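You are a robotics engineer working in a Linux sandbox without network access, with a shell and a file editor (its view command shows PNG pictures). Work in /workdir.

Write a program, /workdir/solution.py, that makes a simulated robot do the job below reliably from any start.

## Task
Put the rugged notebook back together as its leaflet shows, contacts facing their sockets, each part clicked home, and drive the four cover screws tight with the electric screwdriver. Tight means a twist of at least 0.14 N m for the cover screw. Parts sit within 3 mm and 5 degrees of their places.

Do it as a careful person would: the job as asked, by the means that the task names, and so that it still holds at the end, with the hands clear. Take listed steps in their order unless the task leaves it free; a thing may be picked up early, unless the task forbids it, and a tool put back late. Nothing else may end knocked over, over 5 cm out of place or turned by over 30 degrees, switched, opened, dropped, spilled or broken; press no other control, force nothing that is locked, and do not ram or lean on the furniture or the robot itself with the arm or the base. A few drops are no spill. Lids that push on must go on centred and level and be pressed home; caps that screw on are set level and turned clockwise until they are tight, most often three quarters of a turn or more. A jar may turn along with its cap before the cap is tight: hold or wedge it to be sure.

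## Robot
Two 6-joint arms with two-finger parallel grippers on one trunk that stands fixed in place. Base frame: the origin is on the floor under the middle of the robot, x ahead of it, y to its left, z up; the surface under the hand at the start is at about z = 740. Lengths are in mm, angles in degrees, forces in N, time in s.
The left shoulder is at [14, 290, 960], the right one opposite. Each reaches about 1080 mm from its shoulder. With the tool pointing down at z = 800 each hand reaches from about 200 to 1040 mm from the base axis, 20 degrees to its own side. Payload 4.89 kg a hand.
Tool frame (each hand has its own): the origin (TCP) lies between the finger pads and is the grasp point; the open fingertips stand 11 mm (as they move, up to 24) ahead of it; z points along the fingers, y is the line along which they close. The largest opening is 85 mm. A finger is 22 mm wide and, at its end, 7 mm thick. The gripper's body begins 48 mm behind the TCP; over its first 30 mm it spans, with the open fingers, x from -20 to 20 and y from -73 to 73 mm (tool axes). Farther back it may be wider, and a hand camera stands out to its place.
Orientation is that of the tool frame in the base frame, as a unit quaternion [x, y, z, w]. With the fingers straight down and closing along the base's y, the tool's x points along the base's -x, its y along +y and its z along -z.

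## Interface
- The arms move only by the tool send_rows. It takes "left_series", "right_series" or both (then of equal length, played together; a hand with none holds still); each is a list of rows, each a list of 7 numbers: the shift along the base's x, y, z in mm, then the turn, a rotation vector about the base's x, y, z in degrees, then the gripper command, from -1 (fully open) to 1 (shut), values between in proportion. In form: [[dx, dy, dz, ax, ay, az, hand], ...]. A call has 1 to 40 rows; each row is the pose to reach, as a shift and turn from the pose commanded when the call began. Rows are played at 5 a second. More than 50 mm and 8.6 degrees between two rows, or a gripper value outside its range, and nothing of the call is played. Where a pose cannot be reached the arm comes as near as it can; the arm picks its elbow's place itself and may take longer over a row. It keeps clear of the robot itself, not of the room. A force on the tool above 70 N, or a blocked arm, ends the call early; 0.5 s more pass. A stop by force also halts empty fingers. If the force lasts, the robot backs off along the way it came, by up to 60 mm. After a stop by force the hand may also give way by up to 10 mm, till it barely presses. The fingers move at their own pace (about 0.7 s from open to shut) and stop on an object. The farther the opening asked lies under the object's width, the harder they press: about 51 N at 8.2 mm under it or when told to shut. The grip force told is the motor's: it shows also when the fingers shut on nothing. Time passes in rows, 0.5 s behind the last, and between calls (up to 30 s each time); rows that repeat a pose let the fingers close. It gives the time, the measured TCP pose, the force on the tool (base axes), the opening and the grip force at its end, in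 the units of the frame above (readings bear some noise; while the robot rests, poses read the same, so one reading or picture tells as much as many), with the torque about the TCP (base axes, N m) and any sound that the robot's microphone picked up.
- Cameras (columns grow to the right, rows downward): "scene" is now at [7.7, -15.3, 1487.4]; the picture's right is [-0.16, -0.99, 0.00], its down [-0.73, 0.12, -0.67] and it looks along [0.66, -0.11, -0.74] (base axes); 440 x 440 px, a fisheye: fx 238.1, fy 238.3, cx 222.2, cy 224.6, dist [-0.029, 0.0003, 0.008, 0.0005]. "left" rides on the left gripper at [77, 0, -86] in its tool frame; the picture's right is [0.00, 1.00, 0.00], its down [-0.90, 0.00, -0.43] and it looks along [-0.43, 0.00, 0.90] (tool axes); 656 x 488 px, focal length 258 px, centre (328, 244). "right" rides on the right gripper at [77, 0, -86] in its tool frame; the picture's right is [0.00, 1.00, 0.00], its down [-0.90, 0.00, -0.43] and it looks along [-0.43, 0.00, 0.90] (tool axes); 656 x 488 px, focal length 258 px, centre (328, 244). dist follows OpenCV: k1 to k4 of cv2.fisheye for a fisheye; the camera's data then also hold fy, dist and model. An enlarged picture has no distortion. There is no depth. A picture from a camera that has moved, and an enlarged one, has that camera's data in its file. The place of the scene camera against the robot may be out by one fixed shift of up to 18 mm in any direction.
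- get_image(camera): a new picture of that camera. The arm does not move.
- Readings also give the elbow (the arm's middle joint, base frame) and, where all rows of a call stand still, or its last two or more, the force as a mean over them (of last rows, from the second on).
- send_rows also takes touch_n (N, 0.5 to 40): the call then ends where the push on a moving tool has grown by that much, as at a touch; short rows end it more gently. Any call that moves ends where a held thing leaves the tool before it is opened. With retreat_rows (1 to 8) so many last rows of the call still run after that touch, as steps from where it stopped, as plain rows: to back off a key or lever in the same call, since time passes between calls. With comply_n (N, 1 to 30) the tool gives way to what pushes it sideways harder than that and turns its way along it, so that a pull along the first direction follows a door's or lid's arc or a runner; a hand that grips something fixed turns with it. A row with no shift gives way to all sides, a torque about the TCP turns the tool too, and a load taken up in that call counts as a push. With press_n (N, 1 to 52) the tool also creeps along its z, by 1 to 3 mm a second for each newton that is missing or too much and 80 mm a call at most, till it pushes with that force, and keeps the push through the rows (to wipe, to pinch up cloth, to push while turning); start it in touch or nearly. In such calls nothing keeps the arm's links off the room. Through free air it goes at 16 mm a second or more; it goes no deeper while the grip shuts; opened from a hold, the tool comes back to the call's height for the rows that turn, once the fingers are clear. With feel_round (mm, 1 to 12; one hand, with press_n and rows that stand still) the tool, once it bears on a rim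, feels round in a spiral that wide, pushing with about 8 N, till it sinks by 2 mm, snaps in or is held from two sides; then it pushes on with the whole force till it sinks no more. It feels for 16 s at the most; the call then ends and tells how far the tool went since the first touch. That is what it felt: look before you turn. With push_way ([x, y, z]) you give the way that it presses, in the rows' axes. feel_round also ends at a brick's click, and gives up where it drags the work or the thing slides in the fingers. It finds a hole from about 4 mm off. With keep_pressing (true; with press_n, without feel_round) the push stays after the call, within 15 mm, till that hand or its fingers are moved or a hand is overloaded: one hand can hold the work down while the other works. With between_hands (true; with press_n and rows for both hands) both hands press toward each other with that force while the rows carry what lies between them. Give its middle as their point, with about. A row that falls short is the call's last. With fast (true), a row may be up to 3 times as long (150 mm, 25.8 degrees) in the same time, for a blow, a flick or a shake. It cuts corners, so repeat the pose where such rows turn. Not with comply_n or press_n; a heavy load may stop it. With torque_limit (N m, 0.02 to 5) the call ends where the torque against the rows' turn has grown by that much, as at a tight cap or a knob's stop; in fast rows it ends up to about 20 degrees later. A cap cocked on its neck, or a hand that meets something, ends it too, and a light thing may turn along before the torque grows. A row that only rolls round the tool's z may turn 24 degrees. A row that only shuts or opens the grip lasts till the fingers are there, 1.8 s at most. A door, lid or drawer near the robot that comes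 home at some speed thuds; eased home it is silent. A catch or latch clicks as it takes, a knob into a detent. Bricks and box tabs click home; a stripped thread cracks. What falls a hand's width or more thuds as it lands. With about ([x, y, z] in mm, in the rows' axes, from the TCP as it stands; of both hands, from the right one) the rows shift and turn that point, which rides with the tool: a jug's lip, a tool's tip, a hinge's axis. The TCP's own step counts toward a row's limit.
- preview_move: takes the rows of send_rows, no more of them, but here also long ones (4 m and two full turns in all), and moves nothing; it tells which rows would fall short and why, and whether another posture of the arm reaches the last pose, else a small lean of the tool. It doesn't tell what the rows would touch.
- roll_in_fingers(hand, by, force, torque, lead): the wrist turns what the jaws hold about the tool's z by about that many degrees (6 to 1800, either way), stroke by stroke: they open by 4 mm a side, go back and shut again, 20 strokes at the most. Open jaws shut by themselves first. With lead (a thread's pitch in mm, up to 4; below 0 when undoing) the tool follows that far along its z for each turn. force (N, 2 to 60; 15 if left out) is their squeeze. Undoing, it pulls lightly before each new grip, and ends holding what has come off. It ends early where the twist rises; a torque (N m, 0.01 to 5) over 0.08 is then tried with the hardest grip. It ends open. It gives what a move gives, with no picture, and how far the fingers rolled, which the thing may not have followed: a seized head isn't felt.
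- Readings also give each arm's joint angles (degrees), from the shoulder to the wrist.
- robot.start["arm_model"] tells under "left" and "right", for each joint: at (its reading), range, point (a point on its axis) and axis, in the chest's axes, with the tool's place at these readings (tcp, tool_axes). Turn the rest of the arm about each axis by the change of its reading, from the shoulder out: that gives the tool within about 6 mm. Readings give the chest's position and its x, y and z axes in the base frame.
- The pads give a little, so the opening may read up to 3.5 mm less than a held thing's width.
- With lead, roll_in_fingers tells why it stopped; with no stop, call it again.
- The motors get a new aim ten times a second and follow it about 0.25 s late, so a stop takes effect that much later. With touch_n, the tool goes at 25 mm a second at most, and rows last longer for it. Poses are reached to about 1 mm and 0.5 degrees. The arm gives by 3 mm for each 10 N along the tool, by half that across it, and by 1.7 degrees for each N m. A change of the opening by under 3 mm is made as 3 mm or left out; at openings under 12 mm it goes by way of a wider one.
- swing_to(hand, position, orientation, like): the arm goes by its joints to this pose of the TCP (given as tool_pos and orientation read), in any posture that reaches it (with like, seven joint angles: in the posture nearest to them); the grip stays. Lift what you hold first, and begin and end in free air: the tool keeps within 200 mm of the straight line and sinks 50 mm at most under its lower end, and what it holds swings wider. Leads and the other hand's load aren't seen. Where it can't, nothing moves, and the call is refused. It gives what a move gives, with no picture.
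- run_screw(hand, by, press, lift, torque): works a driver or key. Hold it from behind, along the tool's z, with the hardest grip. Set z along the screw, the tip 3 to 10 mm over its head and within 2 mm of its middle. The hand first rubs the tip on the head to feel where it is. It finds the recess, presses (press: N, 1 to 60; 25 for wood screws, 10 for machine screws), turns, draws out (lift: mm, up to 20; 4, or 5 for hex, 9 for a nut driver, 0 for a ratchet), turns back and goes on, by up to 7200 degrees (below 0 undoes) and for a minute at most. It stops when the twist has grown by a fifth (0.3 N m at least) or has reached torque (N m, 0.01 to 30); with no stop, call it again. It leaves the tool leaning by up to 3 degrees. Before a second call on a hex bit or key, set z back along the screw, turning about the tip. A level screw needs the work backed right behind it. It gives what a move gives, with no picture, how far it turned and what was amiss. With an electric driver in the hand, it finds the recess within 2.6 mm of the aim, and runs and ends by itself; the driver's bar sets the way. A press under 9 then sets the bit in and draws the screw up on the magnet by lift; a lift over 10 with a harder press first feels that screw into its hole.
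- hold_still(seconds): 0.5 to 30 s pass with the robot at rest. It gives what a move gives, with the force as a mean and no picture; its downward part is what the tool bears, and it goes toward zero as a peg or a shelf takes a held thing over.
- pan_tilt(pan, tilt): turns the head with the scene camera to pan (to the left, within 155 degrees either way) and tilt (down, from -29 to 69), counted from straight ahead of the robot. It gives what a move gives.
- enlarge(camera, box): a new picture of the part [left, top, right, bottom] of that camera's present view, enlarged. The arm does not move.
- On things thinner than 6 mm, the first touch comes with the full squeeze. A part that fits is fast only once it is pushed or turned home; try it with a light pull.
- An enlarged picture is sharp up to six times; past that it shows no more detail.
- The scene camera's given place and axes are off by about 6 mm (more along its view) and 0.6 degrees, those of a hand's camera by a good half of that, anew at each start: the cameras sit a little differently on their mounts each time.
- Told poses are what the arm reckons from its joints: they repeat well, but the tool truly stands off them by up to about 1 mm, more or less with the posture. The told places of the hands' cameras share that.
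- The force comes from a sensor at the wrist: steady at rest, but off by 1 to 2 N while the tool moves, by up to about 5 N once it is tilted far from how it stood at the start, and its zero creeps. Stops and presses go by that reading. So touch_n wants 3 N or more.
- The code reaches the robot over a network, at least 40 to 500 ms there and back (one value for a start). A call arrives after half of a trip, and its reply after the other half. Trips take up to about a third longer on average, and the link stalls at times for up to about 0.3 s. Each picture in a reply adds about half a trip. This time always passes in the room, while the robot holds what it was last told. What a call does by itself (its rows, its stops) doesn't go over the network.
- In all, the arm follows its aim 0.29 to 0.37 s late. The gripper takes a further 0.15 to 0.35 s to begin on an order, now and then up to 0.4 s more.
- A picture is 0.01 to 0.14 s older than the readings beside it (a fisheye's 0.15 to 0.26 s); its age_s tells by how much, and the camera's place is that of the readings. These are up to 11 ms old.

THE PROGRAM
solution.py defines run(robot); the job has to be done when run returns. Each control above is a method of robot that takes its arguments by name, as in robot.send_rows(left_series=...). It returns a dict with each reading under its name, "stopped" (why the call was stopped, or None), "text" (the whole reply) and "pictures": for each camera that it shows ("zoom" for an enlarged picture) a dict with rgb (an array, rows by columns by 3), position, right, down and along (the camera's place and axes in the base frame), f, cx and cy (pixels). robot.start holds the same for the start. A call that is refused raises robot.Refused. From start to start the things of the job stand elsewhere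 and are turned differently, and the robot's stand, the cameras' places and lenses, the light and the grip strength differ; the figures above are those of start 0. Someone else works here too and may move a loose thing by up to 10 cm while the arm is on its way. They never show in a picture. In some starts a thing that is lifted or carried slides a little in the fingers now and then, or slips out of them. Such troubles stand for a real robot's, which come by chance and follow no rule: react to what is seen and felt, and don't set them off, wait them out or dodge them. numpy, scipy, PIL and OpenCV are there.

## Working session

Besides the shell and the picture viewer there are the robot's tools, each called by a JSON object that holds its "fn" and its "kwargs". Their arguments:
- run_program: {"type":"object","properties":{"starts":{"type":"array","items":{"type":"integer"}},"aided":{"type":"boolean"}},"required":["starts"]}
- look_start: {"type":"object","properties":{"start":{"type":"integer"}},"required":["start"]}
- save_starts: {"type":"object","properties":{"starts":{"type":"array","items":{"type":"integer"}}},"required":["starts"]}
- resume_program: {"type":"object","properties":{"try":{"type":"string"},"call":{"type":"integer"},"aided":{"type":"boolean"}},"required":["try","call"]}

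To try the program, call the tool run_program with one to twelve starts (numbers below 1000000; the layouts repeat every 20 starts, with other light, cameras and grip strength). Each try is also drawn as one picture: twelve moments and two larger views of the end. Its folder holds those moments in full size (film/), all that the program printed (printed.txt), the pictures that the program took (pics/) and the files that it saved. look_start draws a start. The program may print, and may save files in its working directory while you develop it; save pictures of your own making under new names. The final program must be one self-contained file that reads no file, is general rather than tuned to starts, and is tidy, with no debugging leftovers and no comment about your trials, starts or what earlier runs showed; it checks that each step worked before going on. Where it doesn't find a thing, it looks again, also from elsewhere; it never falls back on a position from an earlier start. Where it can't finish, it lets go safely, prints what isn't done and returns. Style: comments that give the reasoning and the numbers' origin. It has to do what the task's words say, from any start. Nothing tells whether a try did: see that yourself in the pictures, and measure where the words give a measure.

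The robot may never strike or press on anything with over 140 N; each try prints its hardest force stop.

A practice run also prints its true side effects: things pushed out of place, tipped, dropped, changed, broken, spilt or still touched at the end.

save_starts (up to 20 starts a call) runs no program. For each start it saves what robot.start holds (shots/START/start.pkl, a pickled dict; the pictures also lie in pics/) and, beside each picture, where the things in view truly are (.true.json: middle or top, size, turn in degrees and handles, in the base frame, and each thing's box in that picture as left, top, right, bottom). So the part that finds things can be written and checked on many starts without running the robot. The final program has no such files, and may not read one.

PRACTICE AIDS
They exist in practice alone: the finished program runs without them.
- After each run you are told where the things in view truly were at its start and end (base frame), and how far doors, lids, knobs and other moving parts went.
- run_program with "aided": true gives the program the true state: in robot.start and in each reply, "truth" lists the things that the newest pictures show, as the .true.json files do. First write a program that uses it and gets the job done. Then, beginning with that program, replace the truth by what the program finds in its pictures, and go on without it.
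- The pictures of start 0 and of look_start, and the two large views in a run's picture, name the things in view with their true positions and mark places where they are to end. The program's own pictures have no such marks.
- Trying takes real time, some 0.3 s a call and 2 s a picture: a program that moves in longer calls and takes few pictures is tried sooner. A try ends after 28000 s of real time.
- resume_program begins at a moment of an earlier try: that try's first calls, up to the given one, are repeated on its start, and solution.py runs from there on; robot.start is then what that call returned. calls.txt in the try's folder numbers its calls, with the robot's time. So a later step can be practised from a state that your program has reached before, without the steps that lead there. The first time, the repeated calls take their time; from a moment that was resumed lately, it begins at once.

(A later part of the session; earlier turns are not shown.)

{"fn": "run_program", "kwargs": {"starts": [118,124,125,126,127,128,129,130,131,132,133,134]}}

```text
start 118: the program ran to its end; ended at 639 s after 288 calls; force stops 0; side effects: none; picture: runs/058_start118/film.png
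truly, at the start (base frame, mm): short memory module middle [887.0, 90.0, 756.0], turned -97.0 degrees; tabbed hard disk middle [863.0, -39.0, 749.0], turned 92.0 degrees; flat battery pack middle [568.0, 158.0, 748.0], turned -74.0 degrees; modular optical drive middle [706.0, 149.0, 771.0], turned 174.0 degrees; vented base cover middle [689.0, -432.0, 747.0], turned -177.0 degrees; cover screw middle [878.0, -366.0, 752.0], turned -90.0 degrees; cover screw middle [877.0, -396.0, 752.0], turned -90.0 degrees; cover screw middle [877.0, -426.0, 752.0], turned -90.0 degrees; foam block middle [707.0, 152.0, 749.0], turned -96.0 degrees; rugged notebook middle [690.0, -120.0, 765.0], turned -90.0 degrees; foam rib middle [887.0, 90.0, 747.0], turned -97.0 degrees; cooler fan middle [640.0, 405.0, 748.0], turned -90.0 degrees
truly, at the end (base frame, mm): short memory module middle [638.0, -128.0, 766.0], turned -90.0 degrees; tabbed hard disk middle [639.0, -216.0, 767.0], turned -90.0 degrees; flat battery pack middle [745.0, -186.0, 766.0], turned -90.0 degrees; modular optical drive middle [691.0, -12.0, 772.0], turned 180.0 degrees; vented base cover middle [689.0, -185.0, 784.0], turned -90.0 degrees; cover screw middle [591.0, -267.0, 776.0], turned -91.0 degrees; cover screw middle [788.0, -102.0, 776.0], turned -90.0 degrees; cover screw middle [592.0, -101.0, 776.0], turned -91.0 degrees; boot stick middle [570.0, 460.0, 767.0], turned -90.0 degrees; processor middle [580.0, 560.0, 755.0], turned -90.0 degrees; processor rest middle [580.0, 560.0, 746.0], turned -90.0 degrees; stick holder middle [570.0, 460.0, 747.0], turned -90.0 degrees; thumb nut middle [650.0, 555.0, 755.0], turned -90.0 degrees; thumb nut middle [650.0, 500.0, 755.0], turned -90.0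 degrees; cooler fan middle [640.0, 405.0, 748.0], turned -90.0 degrees; long memory module middle [780.0, 548.0, 765.0], turned -90.0 degrees
truly, parts that move: way bar (green end pushed in: it drives in; red: o slides from -5 (shut) to 5 (open) mm: 5 at the start, 5 to 5 on the way, 5 at the end; electric cross screwdriver shaft turns from 0 (shut) to 360 (open) degrees: 0 at the start, 0 to 0 on the way, 0 at the end
The notebook is back together.

start 124: the program ran to its end; ended at 695 s after 325 calls; force stops 0; side effects: none; picture: runs/058_start124/film.png
truly, at the start (base frame, mm): short memory module middle [848.0, 222.0, 756.0], turned -73.0 degrees; tabbed hard disk middle [763.0, 394.0, 749.0], turned -176.0 degrees; flat battery pack middle [584.0, 313.0, 748.0], turned -95.0 degrees; modular optical drive middle [710.0, 252.0, 771.0], turned 178.0 degrees; vented base cover middle [653.0, -355.0, 747.0], turned -25.0 degrees; electric cross screwdriver middle [884.0, -36.0, 899.0], turned -70.0 degrees; rugged notebook middle [690.0, -20.0, 765.0], turned -90.0 degrees; blue screw stand middle [873.0, -231.0, 745.0], turned -99.0 degrees
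truly, at the end (base frame, mm): short memory module middle [638.0, -28.0, 766.0], turned -90.0 degrees; tabbed hard disk middle [640.0, -116.0, 767.0], turned -90.0 degrees; flat battery pack middle [746.0, -86.0, 766.0], turned -90.0 degrees; modular optical drive middle [691.0, 88.0, 772.0], turned 180.0 degrees; vented base cover middle [690.0, -85.0, 784.0], turned -90.0 degrees; cover screw middle [592.0, -168.0, 776.0], turned -115.0 degrees; boot stick middle [570.0, 560.0, 767.0], turned -90.0 degrees; stick holder middle [570.0, 560.0, 747.0], turned -90.0 degrees; processor middle [580.0, 660.0, 755.0], turned -90.0 degrees; processor rest middle [580.0, 660.0, 746.0], turned -90.0 degrees; thumb nut middle [650.0, 600.0, 755.0], turned -90.0 degrees; cooler fan middle [640.0, 505.0, 748.0], turned -90.0 degrees; thumb nut middle [650.0, 655.0, 755.0], turned -90.0 degrees
truly, parts that move: electric cross screwdriver shaft turns from 0 (shut) to 360 (open) degrees: 0 at the start, -9213.8 to 0 on the way, -9213.8 at the end; way bar (green end pushed in: it drives in; red: o slides from -5 (shut) to 5 (open) mm: 5 at the start, 5 to 5 on the way, 5 at the end
Trouble in driving the screws and putting the screwdriver back: a screw is not tight.
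Trouble in driving the screws and putting the screwdriver back: the screwdriver no longer stands where it was seen.
The notebook is back together.

start 125: the program ran to its end; ended at 657 s after 291 calls; force stops 0; side effects: none; picture: runs/058_start125/film.png
truly, at the start (base frame, mm): short memory module middle [799.0, 294.0, 756.0], turned -104.0 degrees; tabbed hard disk middle [806.0, 483.0, 749.0], turned -121.0 degrees; flat battery pack middle [525.0, 382.0, 748.0], turned -99.0 degrees; modular optical drive middle [653.0, 370.0, 771.0], turned -177.0 degrees; vented base cover middle [564.0, -231.0, 747.0], turned 177.0 degrees; cover screw middle [896.0, -105.0, 752.0], turned -90.0 degrees; cover screw middle [896.0, -135.0, 752.0], turned -90.0 degrees; foam block middle [653.0, 372.0, 749.0], turned -87.0 degrees; foam rib middle [799.0, 294.0, 747.0], turned -104.0 degrees; cooler fan middle [590.0, 605.0, 748.0], turned -90.0 degrees; heat sink middle [730.0, 605.0, 760.0], turned -90.0 degrees; electric cross screwdriver middle [836.0, 46.0, 899.0], turned -82.0 degrees; rugged notebook middle [640.0, 80.0, 765.0], turned -90.0 degrees; boot stick middle [520.0, 660.0, 767.0], turned -90.0 degrees; leaflet middle [982.0, 358.0, 873.0], turned -92.0 degrees; stick holder middle [520.0, 660.0, 747.0], turned -90.0 degrees
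truly, at the end (base frame, mm): short memory module middle [588.0, 72.0, 766.0], turned -90.0 degrees; tabbed hard disk middle [590.0, -16.0, 767.0], turned -90.0 degrees; flat battery pack middle [696.0, 14.0, 766.0], turned -90.0 degrees; modular optical drive middle [641.0, 188.0, 772.0], turned 180.0 degrees; vented base cover middle [640.0, 15.0, 784.0], turned -90.0 degrees; cover screw middle [542.0, -68.0, 776.0], turned -108.0 degrees; cover screw middle [738.0, 98.0, 776.0], turned -89.0 degrees; cover screw middle [542.0, 98.0, 776.0], turned -106.0 degrees; boot stick middle [520.0, 660.0, 767.0], turned -90.0 degrees; stick holder middle [520.0, 660.0, 747.0], turned -90.0 degrees; cooler fan middle [590.0, 605.0, 748.0], turned -90.0 degrees; thumb nut middle [600.0, 700.0, 755.0], turned -90.0 degrees; processor middle [530.0, 760.0, 755.0], turned -90.0 degrees; processor rest middle [530.0, 760.0, 746.0], turned -90.0 degrees; thumb nut middle [600.0, 755.0, 755.0], turned -90.0 degrees; foam block middle [653.0, 372.0, 749.0], turned -87.0 degrees
truly, parts that move: way bar (green end pushed in: it drives in; red: o slides from -5 (shut) to 5 (open) mm: 5 at the start, 5 to 5 on the way, 5 at the end; electric cross screwdriver shaft turns from 0 (shut) to 360 (open) degrees: 0 at the start, -8844.8 to 0 on the way, -8844.8 at the end
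The notebook is back together.

start 126: the program ran to its end; ended at 681 s after 278 calls; force stops 0; side effects: none; picture: runs/058_start126/film.png
truly, at the start (base frame, mm): short memory module middle [820.0, 262.0, 756.0], turned -106.0 degrees; tabbed hard disk middle [794.0, 425.0, 749.0], turned 123.0 degrees; flat battery pack middle [536.0, 352.0, 748.0], turned -97.0 degrees; modular optical drive middle [655.0, 332.0, 771.0], turned 180.0 degrees; vented base cover middle [616.0, -271.0, 747.0], turned -179.0 degrees; cover screw middle [807.0, -201.0, 752.0], turned -84.0 degrees; cover screw middle [810.0, -231.0, 752.0], turned -84.0 degrees; cover screw middle [813.0, -260.0, 752.0], turned -84.0 degrees; cover screw middle [816.0, -290.0, 752.0], turned -84.0 degrees; rugged notebook middle [640.0, 30.0, 765.0], turned -90.0 degrees; foam rib middle [820.0, 262.0, 747.0], turned -106.0 degrees; electric cross screwdriver middle [838.0, -81.0, 899.0], turned -117.0 degrees; blue screw stand middle [811.0, -245.0, 745.0], turned -84.0 degrees; way bar (green end pushed in: it drives in; red: o middle [834.0, -79.0, 848.0], slid to 5.0 (shut -5.0, open 5.0); leaflet middle [993.0, 244.0, 873.0], turned -92.0 degrees; yellow power lead middle [740.0, -555.0, 743.0]
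truly, at the end (base frame, mm): short memory module middle [588.0, 22.0, 766.0], turned -90.0 degrees; tabbed hard disk middle [589.0, -66.0, 767.0], turned -90.0 degrees; flat battery pack middle [695.0, -36.0, 766.0], turned -90.0 degrees; modular optical drive middle [641.0, 137.0, 772.0], turned 180.0 degrees; vented base cover middle [639.0, -35.0, 784.0], turned -90.0 degrees; cover screw middle [541.0, -118.0, 776.0], turned -84.0 degrees; cover screw middle [737.0, -119.0, 776.0], turned -101.0 degrees; cover screw middle [738.0, 47.0, 776.0], turned -100.0 degrees; cover screw middle [542.0, 48.0, 776.0], turned -97.0 degrees; stick holder middle [520.0, 610.0, 747.0], turned -90.0 degrees; cooler fan middle [590.0, 555.0, 748.0], turned -90.0 degrees; processor middle [530.0, 710.0, 755.0], turned -90.0 degrees; thumb nut middle [600.0, 650.0, 755.0], turned -90.0 degrees; processor rest middle [530.0, 710.0, 746.0], turned -90.0 degrees; heat sink middle [730.0, 555.0, 760.0], turned -90.0 degrees; long memory module middle [730.0, 646.0, 765.0], turned -90.0 degrees
truly, parts that move: way bar (green end pushed in: it drives in; red: o slides from -5 (shut) to 5 (open) mm: 5 at the start, 5 to 5 on the way, 5 at the end; electric cross screwdriver shaft turns from 0 (shut) to 360 (open) degrees: 0 at the start, -8911.6 to 0 on the way, -8911.6 at the end
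The notebook is back together.

start 127: the program ran to its end; ended at 638 s after 282 calls; force stops 0; side effects: none; picture: runs/058_start127/film.png
truly, at the start (base frame, mm): short memory module middle [673.0, 323.0, 756.0], turned -70.0 degrees; tabbed hard disk middle [642.0, 462.0, 749.0], turned -97.0 degrees; flat battery pack middle [381.0, 441.0, 748.0], turned 89.0 degrees; modular optical drive middle [498.0, 405.0, 771.0], turned -173.0 degrees; vented base cover middle [442.0, -250.0, 747.0], turned -12.0 degrees; cover screw middle [654.0, -155.0, 752.0], turned -105.0 degrees; cover screw middle [647.0, -184.0, 752.0], turned -105.0 degrees; electric cross screwdriver middle [674.0, 103.0, 899.0], turned -90.0 degrees; way bar (green end pushed in: it drives in; red: o middle [670.0, 103.0, 848.0], slid to 5.0 (shut -5.0, open 5.0); rugged notebook middle [490.0, 80.0, 765.0], turned -90.0 degrees; electric cross screwdriver shaft middle [675.0, 103.0, 795.0], turned to 0.0 degrees (shut 0.0, open 360.0); blue screw stand middle [658.0, -140.0, 745.0], turned -105.0 degrees; foam rib middle [673.0, 323.0, 747.0], turned -70.0 degrees; tool block middle [676.0, 103.0, 775.0], turned -90.0 degrees; leaflet middle [834.0, 267.0, 873.0], turned -91.0 degrees; yellow power plug middle [695.0, -445.0, 745.0], turned -90.0 degrees
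truly, at the end (base frame, mm): short memory module middle [438.0, 72.0, 766.0], turned -90.0 degrees; tabbed hard disk middle [439.0, -16.0, 767.0], turned -90.0 degrees; flat battery pack middle [545.0, 14.0, 766.0], turned -90.0 degrees; modular optical drive middle [491.0, 188.0, 772.0], turned 180.0 degrees; vented base cover middle [489.0, 15.0, 784.0], turned -90.0 degrees; cover screw middle [391.0, -68.0, 776.0], turned -105.0 degrees; cover screw middle [587.0, -68.0, 776.0], turned -174.0 degrees; boot stick middle [370.0, 660.0, 767.0], turned -90.0 degrees; cooler fan middle [440.0, 605.0, 748.0], turned -90.0 degrees; thumb nut middle [450.0, 700.0, 755.0], turned -90.0 degrees; stick holder middle [370.0, 660.0, 747.0], turned -90.0 degrees; heat sink middle [580.0, 605.0, 760.0], turned -90.0 degrees; foam block middle [498.0, 408.0, 749.0], turned -83.0 degrees; long memory module middle [580.0, 696.0, 765.0], turned -90.0 degrees; thumb nut middle [450.0, 755.0, 755.0], turned -90.0 degrees; yellow power lead middle [590.0, -505.0, 743.0]
truly, parts that move: way bar (green end pushed in: it drives in; red: o slides from -5 (shut) to 5 (open) mm: 5 at the start, 5 to 5 on the way, 5 at the end; electric cross screwdriver shaft turns from 0 (shut) to 360 (open) degrees: 0 at the start, -8752.1 to 0 on the way, -8752.1 at the end
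The notebook is back together.

start 128: the program ran to its end; ended at 656 s after 305 calls; force stops 0; side effects: none; picture: runs/058_start128/film.png
truly, at the start (base frame, mm): short memory module middle [775.0, 78.0, 756.0], turned -89.0 degrees; tabbed hard disk middle [761.0, 282.0, 749.0], turned -17.0 degrees; flat battery pack middle [465.0, 313.0, 748.0], turned 88.0 degrees; modular optical drive middle [601.0, 215.0, 771.0], turned -168.0 degrees; vented base cover middle [571.0, -367.0, 747.0], turned -97.0 degrees; electric cross screwdriver middle [782.0, -180.0, 899.0], turned -78.0 degrees; rugged notebook middle [590.0, -70.0, 765.0], turned -90.0 degrees; blue screw stand middle [781.0, -354.0, 745.0], turned -106.0 degrees; way bar (green end pushed in: it drives in; red: o middle [778.0, -181.0, 848.0], slid to 5.0 (shut -5.0, open 5.0); yellow power lead middle [690.0, -655.0, 743.0]; yellow power plug middle [795.0, -595.0, 745.0], turned -90.0 degrees; electric cross screwdriver shaft middle [783.0, -180.0, 795.0], turned to 0.0 degrees (shut 0.0, open 360.0); foam rib middle [775.0, 78.0, 747.0], turned -89.0 degrees; tool block middle [783.0, -180.0, 775.0], turned -78.0 degrees
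truly, at the end (base frame, mm): short memory module middle [538.0, -78.0, 766.0], turned -90.0 degrees; tabbed hard disk middle [540.0, -166.0, 767.0], turned -90.0 degrees; flat battery pack middle [646.0, -136.0, 766.0], turned -90.0 degrees; modular optical drive middle [591.0, 38.0, 772.0], turned -180.0 degrees; vented base cover middle [590.0, -135.0, 784.0], turned -90.0 degrees; cover screw middle [492.0, -218.0, 776.0], turned -107.0 degrees; boot stick middle [470.0, 510.0, 767.0], turned -90.0 degrees; processor middle [480.0, 610.0, 755.0], turned -90.0 degrees; stick holder middle [470.0, 510.0, 747.0], turned -90.0 degrees; processor rest middle [480.0, 610.0, 746.0], turned -90.0 degrees; thumb nut middle [550.0, 550.0, 755.0], turned -90.0 degrees; thumb nut middle [550.0, 605.0, 755.0], turned -90.0 degrees; cooler fan middle [540.0, 455.0, 748.0], turned -90.0 degrees; long memory module middle [680.0, 572.0, 765.0], turned -90.0 degrees; long memory module middle [680.0, 546.0, 765.0], turned -90.0 degrees; long memory module middle [680.0, 598.0, 765.0], turned -90.0 degrees
truly, parts that move: way bar (green end pushed in: it drives in; red: o slides from -5 (shut) to 5 (open) mm: 5 at the start, 5 to 5 on the way, 5 at the end; electric cross screwdriver shaft turns from 0 (shut) to 360 (open) degrees: 0 at the start, -8844.6 to 0 on the way, -8844.6 at the end
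Trouble in fitting the hard disk: the hard disk no longer lies where it was seen.
The notebook is back together.

start 129: the program ran to its end; ended at 620 s after 305 calls; force stops 0; side effects: none; picture: runs/058_start129/film.png
truly, at the start (base frame, mm): short memory module middle [638.0, 265.0, 756.0], turned -84.0 degrees; tabbed hard disk middle [655.0, 392.0, 749.0], turned 158.0 degrees; flat battery pack middle [355.0, 248.0, 748.0], turned 77.0 degrees; modular optical drive middle [507.0, 297.0, 771.0], turned 179.0 degrees; vented base cover middle [461.0, -319.0, 747.0], turned -80.0 degrees; cover screw middle [656.0, -262.0, 752.0], turned -72.0 degrees; cover screw middle [665.0, -291.0, 752.0], turned -72.0 degrees; cover screw middle [674.0, -320.0, 752.0], turned -72.0 degrees; cover screw middle [683.0, -348.0, 752.0], turned -72.0 degrees; foam rib middle [638.0, 265.0, 747.0], turned -84.0 degrees; leaflet middle [842.0, 172.0, 873.0], turned -86.0 degrees; electric cross screwdriver middle [681.0, -140.0, 899.0], turned -60.0 degrees; rugged notebook middle [490.0, -20.0, 765.0], turned -90.0 degrees; yellow power plug middle [695.0, -545.0, 745.0], turned -90.0 degrees; way bar (green end pushed in: it drives in; red: o middle [677.0, -142.0, 848.0], slid to 5.0 (shut -5.0, open 5.0); blue screw stand middle [670.0, -305.0, 745.0], turned -72.0 degrees
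truly, at the end (base frame, mm): short memory module middle [438.0, -27.0, 766.0], turned -90.0 degrees; tabbed hard disk middle [439.0, -115.0, 767.0], turned -90.0 degrees; flat battery pack middle [545.0, -85.0, 766.0], turned -90.0 degrees; modular optical drive middle [491.0, 89.0, 772.0], turned 180.0 degrees; vented base cover middle [489.0, -84.0, 784.0], turned -90.0 degrees; cover screw middle [587.0, -167.0, 776.0], turned -74.0 degrees; cover screw middle [391.0, -167.0, 776.0], turned -75.0 degrees; cover screw middle [588.0, -1.0, 776.0], turned -72.0 degrees; cover screw middle [392.0, -1.0, 776.0], turned -69.0 degrees; cooler fan middle [440.0, 505.0, 748.0], turned -90.0 degrees; stick holder middle [370.0, 560.0, 747.0], turned -90.0 degrees; processor middle [380.0, 660.0, 755.0], turned -90.0 degrees; long memory module middle [580.0, 596.0, 765.0], turned -90.0 degrees; long memory module middle [580.0, 622.0, 765.0], turned -90.0 degrees; heat sink middle [580.0, 505.0, 760.0], turned -90.0 degrees; long memory module middle [580.0, 648.0, 765.0], turned -90.0 degrees
truly, parts that move: way bar (green end pushed in: it drives in; red: o slides from -5 (shut) to 5 (open) mm: 5 at the start, 5 to 5 on the way, 5 at the end; electric cross screwdriver shaft turns from 0 (shut) to 360 (open) degrees: 0 at the start, -8722.3 to 0 on the way, -8722.3 at the end
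Trouble in fitting the battery: the battery slipped in the fingers.
The notebook is back together.

start 130: the program ran to its end; ended at 574 s after 279 calls; force stops 0; side effects: none; picture: runs/058_start130/film.png
truly, at the start (base frame, mm): short memory module middle [742.0, 193.0, 756.0], turned -58.0 degrees; tabbed hard disk middle [714.0, 447.0, 749.0], turned -176.0 degrees; flat battery pack middle [419.0, 370.0, 748.0], turned -93.0 degrees; modular optical drive middle [552.0, 319.0, 771.0], turned 165.0 degrees; vented base cover middle [520.0, -297.0, 747.0], turned -88.0 degrees; cover screw middle [707.0, -128.0, 752.0], turned -96.0 degrees; cover screw middle [704.0, -158.0, 752.0], turned -96.0 degrees; cover screw middle [701.0, -188.0, 752.0], turned -96.0 degrees; cover screw middle [698.0, -218.0, 752.0], turned -96.0 degrees; yellow power plug middle [745.0, -495.0, 745.0], turned -90.0 degrees; foam rib middle [742.0, 193.0, 747.0], turned -58.0 degrees; rugged notebook middle [540.0, 30.0, 765.0], turned -90.0 degrees; yellow power lead middle [640.0, -555.0, 743.0]; blue screw stand middle [702.0, -173.0, 745.0], turned -96.0 degrees; electric cross screwdriver middle [740.0, -23.0, 899.0], turned -82.0 degrees; way bar (green end pushed in: it drives in; red: o middle [735.0, -24.0, 848.0], slid to 5.0 (shut -5.0, open 5.0)
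truly, at the end (base frame, mm): short memory module middle [488.0, 22.0, 766.0], turned -90.0 degrees; tabbed hard disk middle [490.0, -66.0, 767.0], turned -90.0 degrees; flat battery pack middle [596.0, -36.0, 766.0], turned -90.0 degrees; modular optical drive middle [541.0, 138.0, 772.0], turned -180.0 degrees; vented base cover middle [540.0, -35.0, 784.0], turned -90.0 degrees; cover screw middle [442.0, 48.0, 776.0], turned 168.0 degrees; cover screw middle [638.0, 48.0, 776.0], turned -111.0 degrees; cover screw middle [638.0, -118.0, 776.0], turned -99.0 degrees; cover screw middle [442.0, -118.0, 776.0], turned -98.0 degrees; boot stick middle [420.0, 610.0, 767.0], turned -90.0 degrees; stick holder middle [420.0, 610.0, 747.0], turned -90.0 degrees; cooler fan middle [490.0, 555.0, 748.0], turned -90.0 degrees; thumb nut middle [500.0, 650.0, 755.0], turned -90.0 degrees; processor middle [430.0, 710.0, 755.0], turned -90.0 degrees; thumb nut middle [500.0, 705.0, 755.0], turned -90.0 degrees; processor rest middle [430.0, 710.0, 746.0], turned -90.0 degrees
truly, parts that move: way bar (green end pushed in: it drives in; red: o slides from -5 (shut) to 5 (open) mm: 5 at the start, 5 to 5 on the way, 5 at the end; electric cross screwdriver shaft turns from 0 (shut) to 360 (open) degrees: 0 at the start, -8745.7 to 0 on the way, -8745.7 at the end
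The notebook is back together.

start 131: the program ran to its end; ended at 611 s after 286 calls; force stops 0; side effects: none; picture: runs/058_start131/film.png
truly, at the start (base frame, mm): short memory module middle [716.0, 63.0, 756.0], turned -93.0 degrees; tabbed hard disk middle [682.0, 297.0, 749.0], turned -85.0 degrees; flat battery pack middle [430.0, 268.0, 748.0], turned -82.0 degrees; modular optical drive middle [555.0, 272.0, 771.0], turned -175.0 degrees; vented base cover middle [518.0, -396.0, 747.0], turned -92.0 degrees; cover screw middle [695.0, -209.0, 752.0], turned -75.0 degrees; cover screw middle [702.0, -238.0, 752.0], turned -75.0 degrees; cover screw middle [710.0, -267.0, 752.0], turned -75.0 degrees; cover screw middle [718.0, -296.0, 752.0], turned -75.0 degrees; electric cross screwdriver middle [734.0, -78.0, 899.0], turned -87.0 degrees; blue screw stand middle [706.0, -252.0, 745.0], turned -75.0 degrees; way bar (green end pushed in: it drives in; red: o middle [729.0, -78.0, 848.0], slid to 5.0 (shut -5.0, open 5.0); foam rib middle [716.0, 63.0, 747.0], turned -93.0 degrees; electric cross screwdriver shaft middle [735.0, -78.0, 795.0], turned to 0.0 degrees (shut 0.0, open 360.0); rugged notebook middle [540.0, -70.0, 765.0], turned -90.0 degrees; tool block middle [735.0, -78.0, 775.0], turned -87.0 degrees
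truly, at the end (base frame, mm): short memory module middle [488.0, -78.0, 766.0], turned -90.0 degrees; tabbed hard disk middle [490.0, -166.0, 767.0], turned -90.0 degrees; flat battery pack middle [596.0, -136.0, 766.0], turned -90.0 degrees; modular optical drive middle [541.0, 37.0, 772.0], turned -180.0 degrees; vented base cover middle [540.0, -135.0, 784.0], turned -90.0 degrees; cover screw middle [442.0, -218.0, 776.0], turned -75.0 degrees; cover screw middle [638.0, -218.0, 776.0], turned -74.0 degrees; cover screw middle [638.0, -52.0, 776.0], turned -75.0 degrees; cover screw middle [442.0, -52.0, 776.0], turned -93.0 degrees; boot stick middle [420.0, 510.0, 767.0], turned -90.0 degrees; processor middle [430.0, 610.0, 755.0], turned -90.0 degrees; thumb nut middle [500.0, 550.0, 755.0], turned -90.0 degrees; thumb nut middle [500.0, 605.0, 755.0], turned -90.0 degrees; stick holder middle [420.0, 510.0, 747.0], turned -90.0 degrees; processor rest middle [430.0, 610.0, 746.0], turned -90.0 degrees; cooler fan middle [490.0, 455.0, 748.0], turned -90.0 degrees
truly, parts that move: way bar (green end pushed in: it drives in; red: o slides from -5 (shut) to 5 (open) mm: 5 at the start, 5 to 5 on the way, 5 at the end; electric cross screwdriver shaft turns from 0 (shut) to 360 (open) degrees: 0 at the start, -8812.5 to 0 on the way, -8812.5 at the end
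The notebook is back together.

start 132: the program ran to its end; ended at 564 s after 284 calls; force stops 0; side effects: none; picture: runs/058_start132/film.png
truly, at the start (base frame, mm): short memory module middle [832.0, 208.0, 756.0], turned -97.0 degrees; tabbed hard disk middle [845.0, 306.0, 749.0], turned -92.0 degrees; flat battery pack middle [587.0, 380.0, 748.0], turned -93.0 degrees; modular optical drive middle [704.0, 271.0, 771.0], turned -176.0 degrees; vented base cover middle [655.0, -326.0, 747.0], turned -82.0 degrees; cover screw middle [942.0, -230.0, 752.0], turned -95.0 degrees; cover screw middle [940.0, -260.0, 752.0], turned -95.0 degrees; cover screw middle [938.0, -290.0, 752.0], turned -95.0 degrees; foam rib middle [832.0, 208.0, 747.0], turned -97.0 degrees; rugged notebook middle [690.0, -20.0, 765.0], turned -90.0 degrees; leaflet middle [1023.0, 252.0, 873.0], turned -99.0 degrees; cooler fan middle [640.0, 505.0, 748.0], turned -90.0 degrees; heat sink middle [780.0, 505.0, 760.0], turned -90.0 degrees; electric cross screwdriver middle [909.0, -97.0, 899.0], turned -97.0 degrees; way bar (green end pushed in: it drives in; red: o middle [904.0, -97.0, 848.0], slid to 5.0 (shut -5.0, open 5.0); boot stick middle [570.0, 560.0, 767.0], turned -90.0 degrees
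truly, at the end (base frame, mm): short memory module middle [638.0, -29.0, 766.0], turned -90.0 degrees; tabbed hard disk middle [640.0, -117.0, 767.0], turned -90.0 degrees; flat battery pack middle [746.0, -87.0, 766.0], turned -90.0 degrees; modular optical drive middle [691.0, 87.0, 772.0], turned 180.0 degrees; vented base cover middle [690.0, -86.0, 784.0], turned -90.0 degrees; cover screw middle [592.0, -168.0, 776.0], turned -110.0 degrees; cover screw middle [788.0, -169.0, 776.0], turned -88.0 degrees; cover screw middle [788.0, -3.0, 776.0], turned -112.0 degrees; boot stick middle [570.0, 560.0, 767.0], turned -90.0 degrees; stick holder middle [570.0, 560.0, 747.0], turned -90.0 degrees; processor middle [580.0, 660.0, 755.0], turned -90.0 degrees; processor rest middle [580.0, 660.0, 746.0], turned -90.0 degrees; thumb nut middle [650.0, 600.0, 755.0], turned -90.0 degrees; cooler fan middle [640.0, 505.0, 748.0], turned -90.0 degrees; thumb nut middle [650.0, 655.0, 755.0], turned -90.0 degrees
truly, parts that move: way bar (green end pushed in: it drives in; red: o slides from -5 (shut) to 5 (open) mm: 5 at the start, 5 to 5 on the way, 5 at the end; electric cross screwdriver shaft turns from 0 (shut) to 360 (open) degrees: 0 at the start, -8936.4 to 0 on the way, -8936.4 at the end
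The notebook is back together.

start 133: the program ran to its end; ended at 664 s after 304 calls; force stops 0; side effects: none; picture: runs/058_start133/film.png
truly, at the start (base frame, mm): short memory module middle [792.0, 99.0, 756.0], turned -70.0 degrees; tabbed hard disk middle [784.0, 277.0, 749.0], turned 74.0 degrees; flat battery pack middle [478.0, 222.0, 748.0], turned -79.0 degrees; modular optical drive middle [618.0, 229.0, 771.0], turned -180.0 degrees; vented base cover middle [543.0, -389.0, 747.0], turned -86.0 degrees; cover screw middle [747.0, -327.0, 752.0], turned -87.0 degrees; cover screw middle [749.0, -357.0, 752.0], turned -87.0 degrees; cover screw middle [750.0, -387.0, 752.0], turned -87.0 degrees; cover screw middle [752.0, -417.0, 752.0], turned -87.0 degrees; foam block middle [618.0, 232.0, 749.0], turned -90.0 degrees; rugged notebook middle [590.0, -70.0, 765.0], turned -90.0 degrees; foam rib middle [792.0, 99.0, 747.0], turned -70.0 degrees; electric cross screwdriver middle [799.0, -165.0, 899.0], turned -72.0 degrees; way bar (green end pushed in: it drives in; red: o middle [794.0, -166.0, 848.0], slid to 5.0 (shut -5.0, open 5.0); cooler fan middle [540.0, 455.0, 748.0], turned -90.0 degrees; blue screw stand middle [750.0, -372.0, 745.0], turned -87.0 degrees
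truly, at the end (base frame, mm): short memory module middle [538.0, -78.0, 766.0], turned -90.0 degrees; tabbed hard disk middle [539.0, -166.0, 767.0], turned -90.0 degrees; flat battery pack middle [646.0, -136.0, 766.0], turned -90.0 degrees; modular optical drive middle [591.0, 37.0, 772.0], turned 180.0 degrees; vented base cover middle [590.0, -135.0, 784.0], turned -90.0 degrees; cover screw middle [492.0, -52.0, 776.0], turned -86.0 degrees; cover screw middle [688.0, -53.0, 776.0], turned -84.0 degrees; cover screw middle [687.0, -219.0, 776.0], turned -85.0 degrees; cover screw middle [491.0, -218.0, 776.0], turned -104.0 degrees; boot stick middle [470.0, 510.0, 767.0], turned -90.0 degrees; processor middle [480.0, 610.0, 755.0], turned -90.0 degrees; stick holder middle [470.0, 510.0, 747.0], turned -90.0 degrees; processor rest middle [480.0, 610.0, 746.0], turned -90.0 degrees; thumb nut middle [550.0, 550.0, 755.0], turned -90.0 degrees; cooler fan middle [540.0, 455.0, 748.0], turned -90.0 degrees; long memory module middle [680.0, 572.0, 765.0], turned -90.0 degrees
truly, parts that move: way bar (green end pushed in: it drives in; red: o slides from -5 (shut) to 5 (open) mm: 5 at the start, 5 to 5 on the way, 5 at the end; electric cross screwdriver shaft turns from 0 (shut) to 360 (open) degrees: 0 at the start, -8661.1 to 0 on the way, -8661.1 at the end
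Trouble in fitting the hard disk: the hard disk slipped in the fingers.
Trouble in fitting the base cover: the base cover slipped in the fingers.
The notebook is back together.

start 134: the program ran to its end; ended at 628 s after 290 calls; force stops 0; side effects: none; picture: runs/058_start134/film.png
truly, at the start (base frame, mm): short memory module middle [770.0, 257.0, 756.0], turned -69.0 degrees; tabbed hard disk middle [780.0, 415.0, 749.0], turned 148.0 degrees; flat battery pack middle [488.0, 333.0, 748.0], turned 85.0 degrees; modular optical drive middle [605.0, 382.0, 771.0], turned 180.0 degrees; vented base cover middle [556.0, -225.0, 747.0], turned -93.0 degrees; electric cross screwdriver middle [773.0, -14.0, 899.0], turned -83.0 degrees; rugged notebook middle [590.0, 80.0, 765.0], turned -90.0 degrees; way bar (green end pushed in: it drives in; red: o middle [769.0, -15.0, 848.0], slid to 5.0 (shut -5.0, open 5.0); blue screw stand middle [791.0, -188.0, 745.0], turned -59.0 degrees; foam rib middle [770.0, 257.0, 747.0], turned -69.0 degrees; electric cross screwdriver shaft middle [774.0, -14.0, 795.0], turned to 0.0 degrees (shut 0.0, open 360.0); tool block middle [774.0, -14.0, 775.0], turned -83.0 degrees; yellow power lead middle [690.0, -505.0, 743.0]
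truly, at the end (base frame, mm): short memory module middle [538.0, 71.0, 766.0], turned -90.0 degrees; tabbed hard disk middle [540.0, -17.0, 767.0], turned -90.0 degrees; flat battery pack middle [646.0, 13.0, 766.0], turned -90.0 degrees; modular optical drive middle [591.0, 187.0, 772.0], turned 180.0 degrees; vented base cover middle [590.0, 14.0, 784.0], turned -90.0 degrees; cover screw middle [492.0, -69.0, 776.0], turned -58.0 degrees; boot stick middle [470.0, 660.0, 767.0], turned -90.0 degrees; stick holder middle [470.0, 660.0, 747.0], turned -90.0 degrees; cooler fan middle [540.0, 605.0, 748.0], turned -90.0 degrees; thumb nut middle [550.0, 700.0, 755.0], turned -90.0 degrees; processor middle [480.0, 760.0, 755.0], turned -90.0 degrees; processor rest middle [480.0, 760.0, 746.0], turned -90.0 degrees; thumb nut middle [550.0, 755.0, 755.0], turned -90.0 degrees; heat sink middle [680.0, 605.0, 760.0], turned -90.0 degrees; foam block middle [605.0, 385.0, 749.0], turned -90.0 degrees; long memory module middle [680.0, 696.0, 765.0], turned -90.0 degrees
truly, parts that move: way bar (green end pushed in: it drives in; red: o slides from -5 (shut) to 5 (open) mm: 5 at the start, 5 to 5 on the way, 5 at the end; electric cross screwdriver shaft turns from 0 (shut) to 360 (open) degrees: 0 at the start, -8705.9 to 0 on the way, -8705.8 at the end
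The notebook is back together.
```

```bash
cd /workdir; python3 dev/st.py 058 | cut -c1-400; n=$(grep -n "===== 10" runs/058_start124/log.txt | head -1 | cut -d: -f1); tail -n +$n runs/058_start124/log.txt | grep -v "settle_pose\|seen_in" | cut -c1-420
```

```text
118 END t 639 52/38/52/25/38 
124 END t 695 38/38/38/38/25 10#263:grip s0.89 [-0.4, -0.6, -4.7, 0.4, 0.3, 0.4] | 10#273:grip s0.87 [-0.2, 0.0, -4.7, -0.0, 0.3, 0.1] | 10#290:a screw is not tight. | 10#298:the screwdriver no longer stands where it was seen. | 10#320:grip s0.89 [-0.0, 0.1, -8.3, 0.7, -0.2, 0.2]
125 END t 656 38/38/38/10/38 10#272:grip s0.94 [-0.2, -0.2, -7.3, -0.0, -0.0, 0.1]
126 END t 680 38/38/38/38/25 
127 END t 638 52/38/38/38/38 
128 END t 656 38/38/38/25/38 2#69:the hard disk no longer lies where it was seen.
129 END t 620 52/52/25/25/38 3#98:the battery slipped in the fingers. | 4#155:nb moved | 5#179:nb moved | 10#283:grip s0.94 [-0.1, 0.1, -5.4, 0.2, -0.0, -0.1]
130 END t 574 52/25/38/10/38 1#49:grip s0.90 [0.0, -0.3, -3.3, -0.4, -0.4, -0.2] | 3#95:grip s0.95 [0.7, 0.6, -5.4, 0.3, 0.1, -0.1] | 6#183:feel_round z-1]}
131 END t 611 38/38/38/38/38 2#73:grip s0.74 [0.1, -0.5, -5.5, 0.2, 0.5, -0.0] | 10#269:grip s0.87 [-0.5, 0.2, -5.7, 0.0, -0.2, 0.2] | 10#281:grip s0.85 [0.4, -0.2, -3.7, -0.0, 0.1, 0.0]
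132 END t 564 38/25/38/38/38 6#186:feel_round z-1]}
133 END t 663 52/38/38/25/38 2#71:the hard disk slipped in the fingers. | 4#132:grip s0.78 [-0.1, -0.6, -5.9, 1.2, 0.2, -0.1] | 5#164:the base cover slipped in the fingers. | 10#299:grip s0.89 [-0.5, -0.2, -5.4, -0.6, 0.0, -0.1]
134 END t 627 52/38/38/38/38 
===== 10 driving the screws and putting the screwdriver back call 241
#242 t418 r r10  [882.6 -47.8 1077.2 6.1 -12.6 0.1] F [0.7, 0.4, 0.1] w 84.8  
#243 t418 enlarge right [216, 103, 435, 266]
    search screwdriver@882.5 -35.2 966.3 0.1 -0.2 -159.4 -> Fit(882.5 -35.0 966.1 0.1 -0.1 -159.3 s0.79 v1.00) 0.1s
#244 t418 enlarge right [0, 0, 656, 488]
    search screwdriver@882.5 -35.2 966.3 0.1 -0.2 -159.4 -> Fit(882.4 -35.2 966.2 0.5 -0.0 23.5 s0.93 v1.00) 0.1s
    locate screwdriver@882.4 -35.2 966.3 0.5 -0.1 23.5 ->  0.3s
    choose -> (right,[0.0 0.0 -26.0 0.0 -3.0 0.0]) 0.0s
#245 t420 r r5  [880.6 -37.0 1000.0 3.3 -5.9 23.2] F [0.9, 0.6, 0.2] w 70.0  
#246 t420 enlarge right [228, 163, 425, 310]
      fit take_driver Fit(882.3 -35.2 966.5 0.3 -0.3 21.6 s0.86 v1.00) d -0.1 0.0 0.2 -0.3 -0.2 -1.9
#247 t421 r r2  [882.0 -36.0 954.6 1.3 -3.0 21.6] F [0.5, 0.3, 0.8] w 70.0  
#248 t424 r r10 {'touch_n': 4.0} [882.5 -35.3 941.7 1.3 -2.8 21.6] F [0.8, 0.3, 0.5] w 70.0  
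#249 t426 r r4  [882.6 -35.2 941.2 1.3 -3.0 21.6] F [0.6, 0.2, 0.3] w 42.3  
#250 t426 enlarge right [176, 189, 476, 412]
    true_grip right screwdriver -> [-0.4 -1.5 -25.1 0.5 -3.2 0.5] s0.94 d 0.4 1.5 -0.3 -0.5 0.3 -0.5
#251 t431 r r21  [873.6 -40.6 1021.5 2.7 -5.4 22.2] F [1.1, -0.1, -3.5] w 42.3  
#252 t434 r r11  [590.1 -3.4 1017.9 0.3 -3.2 -0.0] F [1.2, 0.5, -3.2] w 42.3  
#253 t434 enlarge right [180, 189, 481, 412]
    true_grip right screwdriver -> [-0.0 -0.9 -25.1 0.6 -3.2 0.6] s0.93 d -0.3 -0.6 0.0 -0.1 0.1 -0.1
#254 t436 r r4  [590.8 -3.0 989.7 0.3 -3.2 -0.0] F [0.2, 0.7, -2.8] w 42.3  
#255 t460 r run_screw {'by': 7200, 'press': 12, 'lift': 4} [580.2 -3.0 976.4 0.8 -6.3 1.7] F [0.8, 0.9, -4.9] w 42.0 the twist has grown ['heard: click', 'turned: 0.0']
#256 t461 r r2  [580.2 -3.0 1022.2 0.8 -6.3 1.6] F [0.5, 0.8, -3.3] w 42.0  
#257 t464 r r9  [786.2 -1.6 1017.7 0.4 -3.4 0.2] F [-0.2, 0.2, -3.0] w 42.0  
#258 t464 enlarge right [179, 188, 479, 412]
    true_grip right screwdriver -> [-0.1 -1.4 -24.6 0.5 -3.3 0.4] s0.94 d 0.0 0.5 -0.5 0.1 0.1 0.2
#259 t466 r r4  [786.6 -2.4 989.7 0.4 -3.4 0.2] F [0.6, 0.5, -2.6] w 42.0  
#260 t495 r run_screw {'by': 7200, 'press': 12, 'lift': 4} [776.9 -3.3 976.4 0.8 -6.1 1.8] F [0.7, 0.4, -5.1] w 42.0 the twist has grown ['heard: click', 'turned: 0.0']
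#261 t496 r r2  [776.5 -3.4 1022.1 0.8 -6.1 1.6] F [0.7, 0.2, -3.3] w 42.0  
#262 t498 r r7  [788.6 -168.0 1018.7 0.3 -3.2 0.1] F [0.4, 0.9, -2.9] w 42.0  
#263 t498 enlarge right [181, 188, 480, 411]
    true_grip right screwdriver -> [0.1 -0.8 -19.9 0.1 -3.6 -0.0] s0.89 d -0.4 -0.6 -4.7 0.4 0.3 0.4
#264 t500 r r4  [787.9 -168.4 994.2 0.3 -3.7 0.1] F [0.4, 0.3, -2.5] w 42.0  
#265 t523 r run_screw {'by': 7200, 'press': 12, 'lift': 4} [774.8 -168.1 981.4 0.1 -7.1 1.4] F [1.0, 0.8, -5.5] w 42.0 the twist has grown ['heard: click', 'turned: 0.0']
#266 t524 r r2  [774.5 -168.2 1026.9 0.1 -7.1 1.3] F [0.0, 0.1, -3.6] w 42.0  
#267 t526 r r8  [591.2 -168.6 1023.5 0.1 -3.9 0.2] F [1.4, 0.1, -3.2] w 42.0  
#268 t526 enlarge right [184, 185, 472, 399]
    true_grip right screwdriver -> [-0.1 -1.0 -20.0 -0.0 -3.8 -0.1] s0.89 d 0.1 0.1 0.1 0.1 0.2 0.1
#269 t528 r r4  [591.8 -169.1 993.9 0.1 -3.9 0.2] F [0.8, 0.4, -2.6] w 42.0  
#270 t553 r run_screw {'by': 7200, 'press': 12, 'lift': 4} [575.7 -168.2 985.8 0.2 -8.3 1.5] F [0.3, 0.7, -5.8] w 42.0 the twist has grown ['heard: click', 'turned: 0.0']
#271 t555 r r2  [575.6 -168.6 1031.6 0.2 -8.1 1.4] F [0.2, 0.7, -3.2] w 42.0  
#272 t556 r r2  [591.8 -168.5 1023.2 0.0 -4.0 0.1] F [0.9, 0.2, -2.9] w 42.0  
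#273 t556 enlarge right [184, 185, 473, 400]
    true_grip right screwdriver -> [-0.2 -1.0 -15.2 0.0 -4.1 -0.2] s0.87 d -0.2 0.0 -4.7 -0.0 0.3 0.1
#274 t557 r r4  [592.0 -168.6 998.7 0.0 -4.0 0.1] F [0.7, 0.3, -2.7] w 42.0  
#275 t580 r run_screw {'by': 7200, 'press': 12, 'lift': 4} [569.9 -166.2 985.4 -0.3 -9.9 2.1] F [1.2, 0.8, -5.5] w 42.0 the driver has come to a stand: the screw is home, or wants a harder p ['heard: click', 'turned: 0.0']
#276 t581 r r2  [569.4 -166.3 1031.6 -0.3 -9.9 2.0] F [0.2, 0.5, -3.2] w 42.0  
#277 t582 r r3  [591.7 -167.9 1027.5 -0.2 -4.1 -0.0] F [-0.2, 0.0, -2.9] w 42.0  
#278 t582 enlarge right [189, 182, 468, 389]
    true_grip right screwdriver -> [0.1 -1.0 -15.2 0.0 -4.1 -0.3] s0.85 d -0.3 -0.0 -0.0 0.0 0.1 0.1
#279 t584 r r4  [592.2 -167.9 998.2 -0.3 -4.1 -0.0] F [0.5, 0.3, -2.4] w 42.0  
#280 t606 r run_screw {'by': 7200, 'press': 12, 'lift': 4} [577.5 -169.6 985.9 0.6 -7.9 1.7] F [0.4, 0.9, -5.2] w 42.0 the driver has come to a stand: the screw is home, or wants a harder p ['heard: click', 'turned: 0.0']
#281 t607 r r2  [577.2 -169.5 1031.6 0.6 -7.9 1.6] F [0.6, 0.3, -3.6] w 42.0  
#282 t609 r r10  [822.8 -125.6 1030.6 0.0 -4.4 0.2] F [0.3, -0.1, -3.0] w 42.0  
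#283 t609 enlarge right [295, 127, 523, 297]
    search tool block@883.2 -34.5 740.0 0.0 0.0 21.6 -> Fit(884.2 -33.8 739.9 -0.0 -0.0 -159.4 s0.58 v1.00) 0.1s
      fit put_driver_back Fit(883.7 -32.9 809.9 -0.0 -0.0 -159.4 s0.38 v1.00) d 0.1 -1.0 0.0 -0.0 0.0 -0.0
#284 t612 r r6  [873.4 -38.6 1030.7 2.8 -6.7 21.2] F [0.1, -0.3, -3.1] w 42.0  
#285 t612 enlarge right [189, 181, 467, 389]
    true_grip right screwdriver -> [-0.3 -1.1 -15.1 -0.1 -4.2 -0.3] s0.88 d 0.4 0.2 -0.1 0.1 0.0 0.0
#286 t613 r r2  [873.6 -39.6 1030.6 2.8 -6.7 21.2] F [0.6, 0.2, -2.9] w 42.0  
#287 t616 r r21 {'touch_n': 6} [878.3 -37.1 1004.4 2.2 -5.5 21.4] F [0.7, -0.3, -3.1] w 42.0 stopped in row 10 (right hand): the force on the tool changed by as mu 
#288 t619 r r14 {'touch_n': 6} [883.9 -34.4 951.2 1.3 -3.9 21.3] F [0.6, -2.0, -2.7] w 42.0  
#289 t621 r r4  [884.1 -33.6 951.3 1.4 -3.9 21.3] F [0.6, 0.0, 0.5] w 70.4  
#290 t622 r r2  [880.8 -34.8 1010.6 3.0 -6.8 21.2] F [0.8, 0.2, -0.1] w 70.4  
!!!!! Trouble in driving the screws and putting the screwdriver back: a screw is not tight.
#291 t624 r r6  [666.5 -84.7 1028.2 0.2 -0.0 -0.1] F [0.8, -0.3, 0.2] w 85.2  
#292 t624 enlarge right [86, 0, 562, 354]
    search notebook@689.4 -84.4 740.0 0.0 0.0 0.3 -> Fit(689.0 -83.8 739.1 0.1 0.1 0.3 s0.79 v1.00) 0.2s
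#293 t624 enlarge right [0, 0, 656, 488]
    search notebook@689.4 -84.4 740.0 0.0 0.0 0.3 -> Fit(689.3 -83.6 739.1 0.1 0.1 0.3 s0.74 v1.00) 0.3s
    locate notebook@689.0 -83.8 738.7 0.2 0.2 0.3 ->  0.5s
===== 10 driving the screws and putting the screwdriver back call 293
#294 t627 r r6  [883.1 -45.5 1077.5 6.2 -12.9 -0.1] F [0.5, 0.6, 0.0] w 85.2  
#295 t627 enlarge right [214, 103, 434, 266]
    search screwdriver@883.7 -33.2 966.3 -0.1 -0.0 21.6 -> Fit(879.9 -33.8 966.1 -0.1 -0.2 -157.9 s0.77 v1.00) 0.1s
#296 t627 enlarge right [0, 0, 656, 488]
    search screwdriver@883.7 -33.2 966.3 -0.1 -0.0 21.6 -> Fit(879.9 -33.9 965.6 0.2 -0.2 24.7 s0.85 v1.00) 0.1s
    locate screwdriver@879.9 -33.9 965.6 0.2 -0.2 24.8 ->  0.3s
    choose -> (right,[0.0 0.0 -26.0 0.0 -3.0 0.0]) 0.0s
#297 t629 r r5  [878.1 -33.9 999.2 2.5 -5.6 24.8] F [0.5, 0.4, 0.4] w 70.4  
#298 t629 enlarge right [227, 164, 422, 310]
      fit take_driver Fit(879.5 -33.9 966.4 0.2 -1.1 24.1 s0.59 v1.00) d -0.4 0.2 0.8 -0.4 -0.7 -0.7
!!!!! Trouble in driving the screws and putting the screwdriver back: the screwdriver no longer stands where it was seen.
#299 t632 r r6  [665.7 -85.0 1028.3 -0.1 -0.1 -0.2] F [0.4, 0.2, 0.2] w 85.2  
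#300 t632 enlarge right [90, 0, 563, 352]
    search notebook@689.4 -84.4 740.0 0.0 0.0 0.3 -> Fit(689.1 -83.6 739.5 0.1 0.1 0.3 s0.79 v1.00) 0.2s
#301 t632 enlarge right [0, 0, 656, 488]
    search notebook@689.4 -84.4 740.0 0.0 0.0 0.3 -> Fit(689.4 -83.5 739.2 0.1 0.1 0.3 s0.76 v1.00) 0.3s
    locate notebook@689.2 -83.5 739.2 0.2 0.1 0.3 ->  0.5s
===== 10 driving the screws and putting the screwdriver back call 301
#302 t634 r r6  [880.5 -45.7 1077.9 5.7 -12.6 -0.1] F [0.4, 0.5, -0.3] w 85.2  
#303 t634 enlarge right [215, 102, 435, 265]
    search screwdriver@879.9 -33.9 965.6 0.2 -0.2 24.8 -> Fit(880.2 -33.6 966.1 -0.0 -0.0 -67.4 s0.78 v1.00) 0.1s
#304 t634 enlarge right [0, 0, 656, 488]
    search screwdriver@879.9 -33.9 965.6 0.2 -0.2 24.8 -> Fit(880.3 -33.7 965.1 0.1 -0.4 24.0 s0.90 v1.00) 0.1s
    locate screwdriver@880.4 -33.7 965.1 0.1 -0.6 24.2 ->  0.3s
    choose -> (right,[0.0 0.0 -26.0 0.0 -3.0 0.0]) 0.0s
#305 t637 r r5  [878.7 -33.1 998.7 2.5 -6.0 23.9] F [0.8, 0.4, 0.0] w 70.4  
#306 t637 enlarge right [226, 163, 422, 309]
      fit take_driver Fit(880.1 -33.7 965.4 0.0 -1.1 22.9 s0.90 v1.00) d -0.3 0.1 0.4 -0.3 -0.4 -1.3
#307 t638 r r2  [879.9 -33.7 954.6 1.1 -3.9 22.6] F [0.8, 0.5, 0.6] w 70.4  
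#308 t641 r r10 {'touch_n': 4.0} [880.1 -33.7 939.4 1.2 -4.0 23.2] F [0.2, 0.1, 0.7] w 70.4  
#309 t643 r r4  [880.1 -33.7 939.5 1.2 -4.0 23.1] F [0.7, -0.4, 0.8] w 42.0  
#310 t643 enlarge right [174, 190, 477, 415]
    true_grip right screwdriver -> [0.1 -1.2 -26.6 0.8 -3.1 0.1] s0.94 d -0.5 1.2 0.6 -0.9 -0.1 0.1
#311 t648 r r21  [872.7 -39.4 1019.0 3.6 -5.5 23.1] F [1.3, -0.2, -3.1] w 42.0  
#312 t651 r r12  [591.8 -169.0 1016.3 0.7 -3.1 0.3] F [1.1, 0.5, -3.0] w 42.0  
#313 t651 enlarge right [178, 189, 482, 416]
    true_grip right screwdriver -> [0.7 -1.1 -26.4 0.7 -3.0 -0.0] s0.91 d -0.7 -0.1 -0.1 0.1 -0.0 0.1
#314 t653 r r4  [592.4 -168.8 987.9 0.7 -3.1 0.3] F [0.7, 0.4, -2.3] w 42.0  
#315 t675 r run_screw {'by': 7200, 'press': 12, 'lift': 4} [580.4 -169.5 975.0 1.1 -6.4 3.2] F [0.9, 0.2, -5.2] w 42.0 the twist has grown ['heard: click, click', 'turned: 0.0']
#316 t676 r r2  [579.9 -169.5 1021.1 1.1 -6.4 3.1] F [0.6, 0.4, -3.1] w 42.0  
#317 t679 r r10  [822.9 -123.9 1019.0 0.5 -3.3 0.2] F [-0.1, -0.2, -2.9] w 42.0  
#318 t679 enlarge right [293, 132, 524, 304]
    search tool block@883.0 -33.6 740.0 0.0 0.0 22.9 -> Fit(884.0 -33.7 739.6 -0.0 -0.1 -159.4 s0.58 v1.00) 0.1s
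      fit put_driver_back Fit(883.2 -33.1 809.6 -0.0 -0.1 -159.4 s0.38 v1.00) d 0.4 -0.8 -0.0 -0.0 0.0 -0.0
#319 t681 r r6  [872.5 -38.2 1018.7 3.0 -5.7 22.9] F [0.1, 0.3, -2.8] w 42.0  
#320 t681 enlarge right [178, 188, 481, 414]
    true_grip right screwdriver -> [0.3 -1.2 -18.1 -0.0 -2.9 -0.2] s0.89 d -0.0 0.1 -8.3 0.7 -0.2 0.2
#321 t683 r r2  [870.8 -40.6 1026.3 2.8 -5.9 22.6] F [0.8, 0.4, -2.6] w 42.0  
#322 t687 r r20 {'touch_n': 6} [882.9 -34.2 947.8 1.0 -3.4 22.6] F [1.0, -1.5, 0.0] w 42.0  
#323 t690 r r4  [882.6 -34.6 947.1 1.3 -3.1 22.6] F [0.6, 0.0, 0.6] w 70.4  
#324 t691 r r2  [879.6 -36.5 1006.7 2.9 -6.3 22.6] F [1.0, 0.1, 0.4] w 70.4  
#325 t695 r r16  [429.7 -559.4 1049.7 0.2 -0.2 -0.1] F [0.8, 0.3, 0.3] w 70.4  
!!!!! The notebook is back together.
END t 695.1 cpu 30.28033759
```

```bash
cd /workdir && cat runs/0[3-5]*/log.txt | grep "run_screw" | sed -E 's/.* w [0-9.]+ //' | sort | uniq -c | sort -rn | head -20; grep -h "come to a stand" runs/058_start124/calls.txt | head -3 | cut -c1-400; cat runs/0[3-5]*/log.txt | grep "fit take_driver" | sed -E 's/.* s([0-9.]+) v.*/\1/' | sort -n | uniq -c | head -8
```

```text
    292 the twist has grown ['heard: click', 'turned: 0.0']
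      4 the twist has grown ['heard: click, click', 'turned: 0.0']
      4 the twist has grown ['heard: click', 'stops so far: 1, the hardest at 70 N', 'turned: 0.0']
      2 the driver has come to a stand: the screw is home, or wants a harder p ['heard: click', 'turned: 0.0']
      1 the bit has found no recess ['turned: 0.0']
      1 0.59
      2 0.82
      2 0.83
      1 0.84
      7 0.85
      2 0.86
      1 0.87
      1 0.88
```

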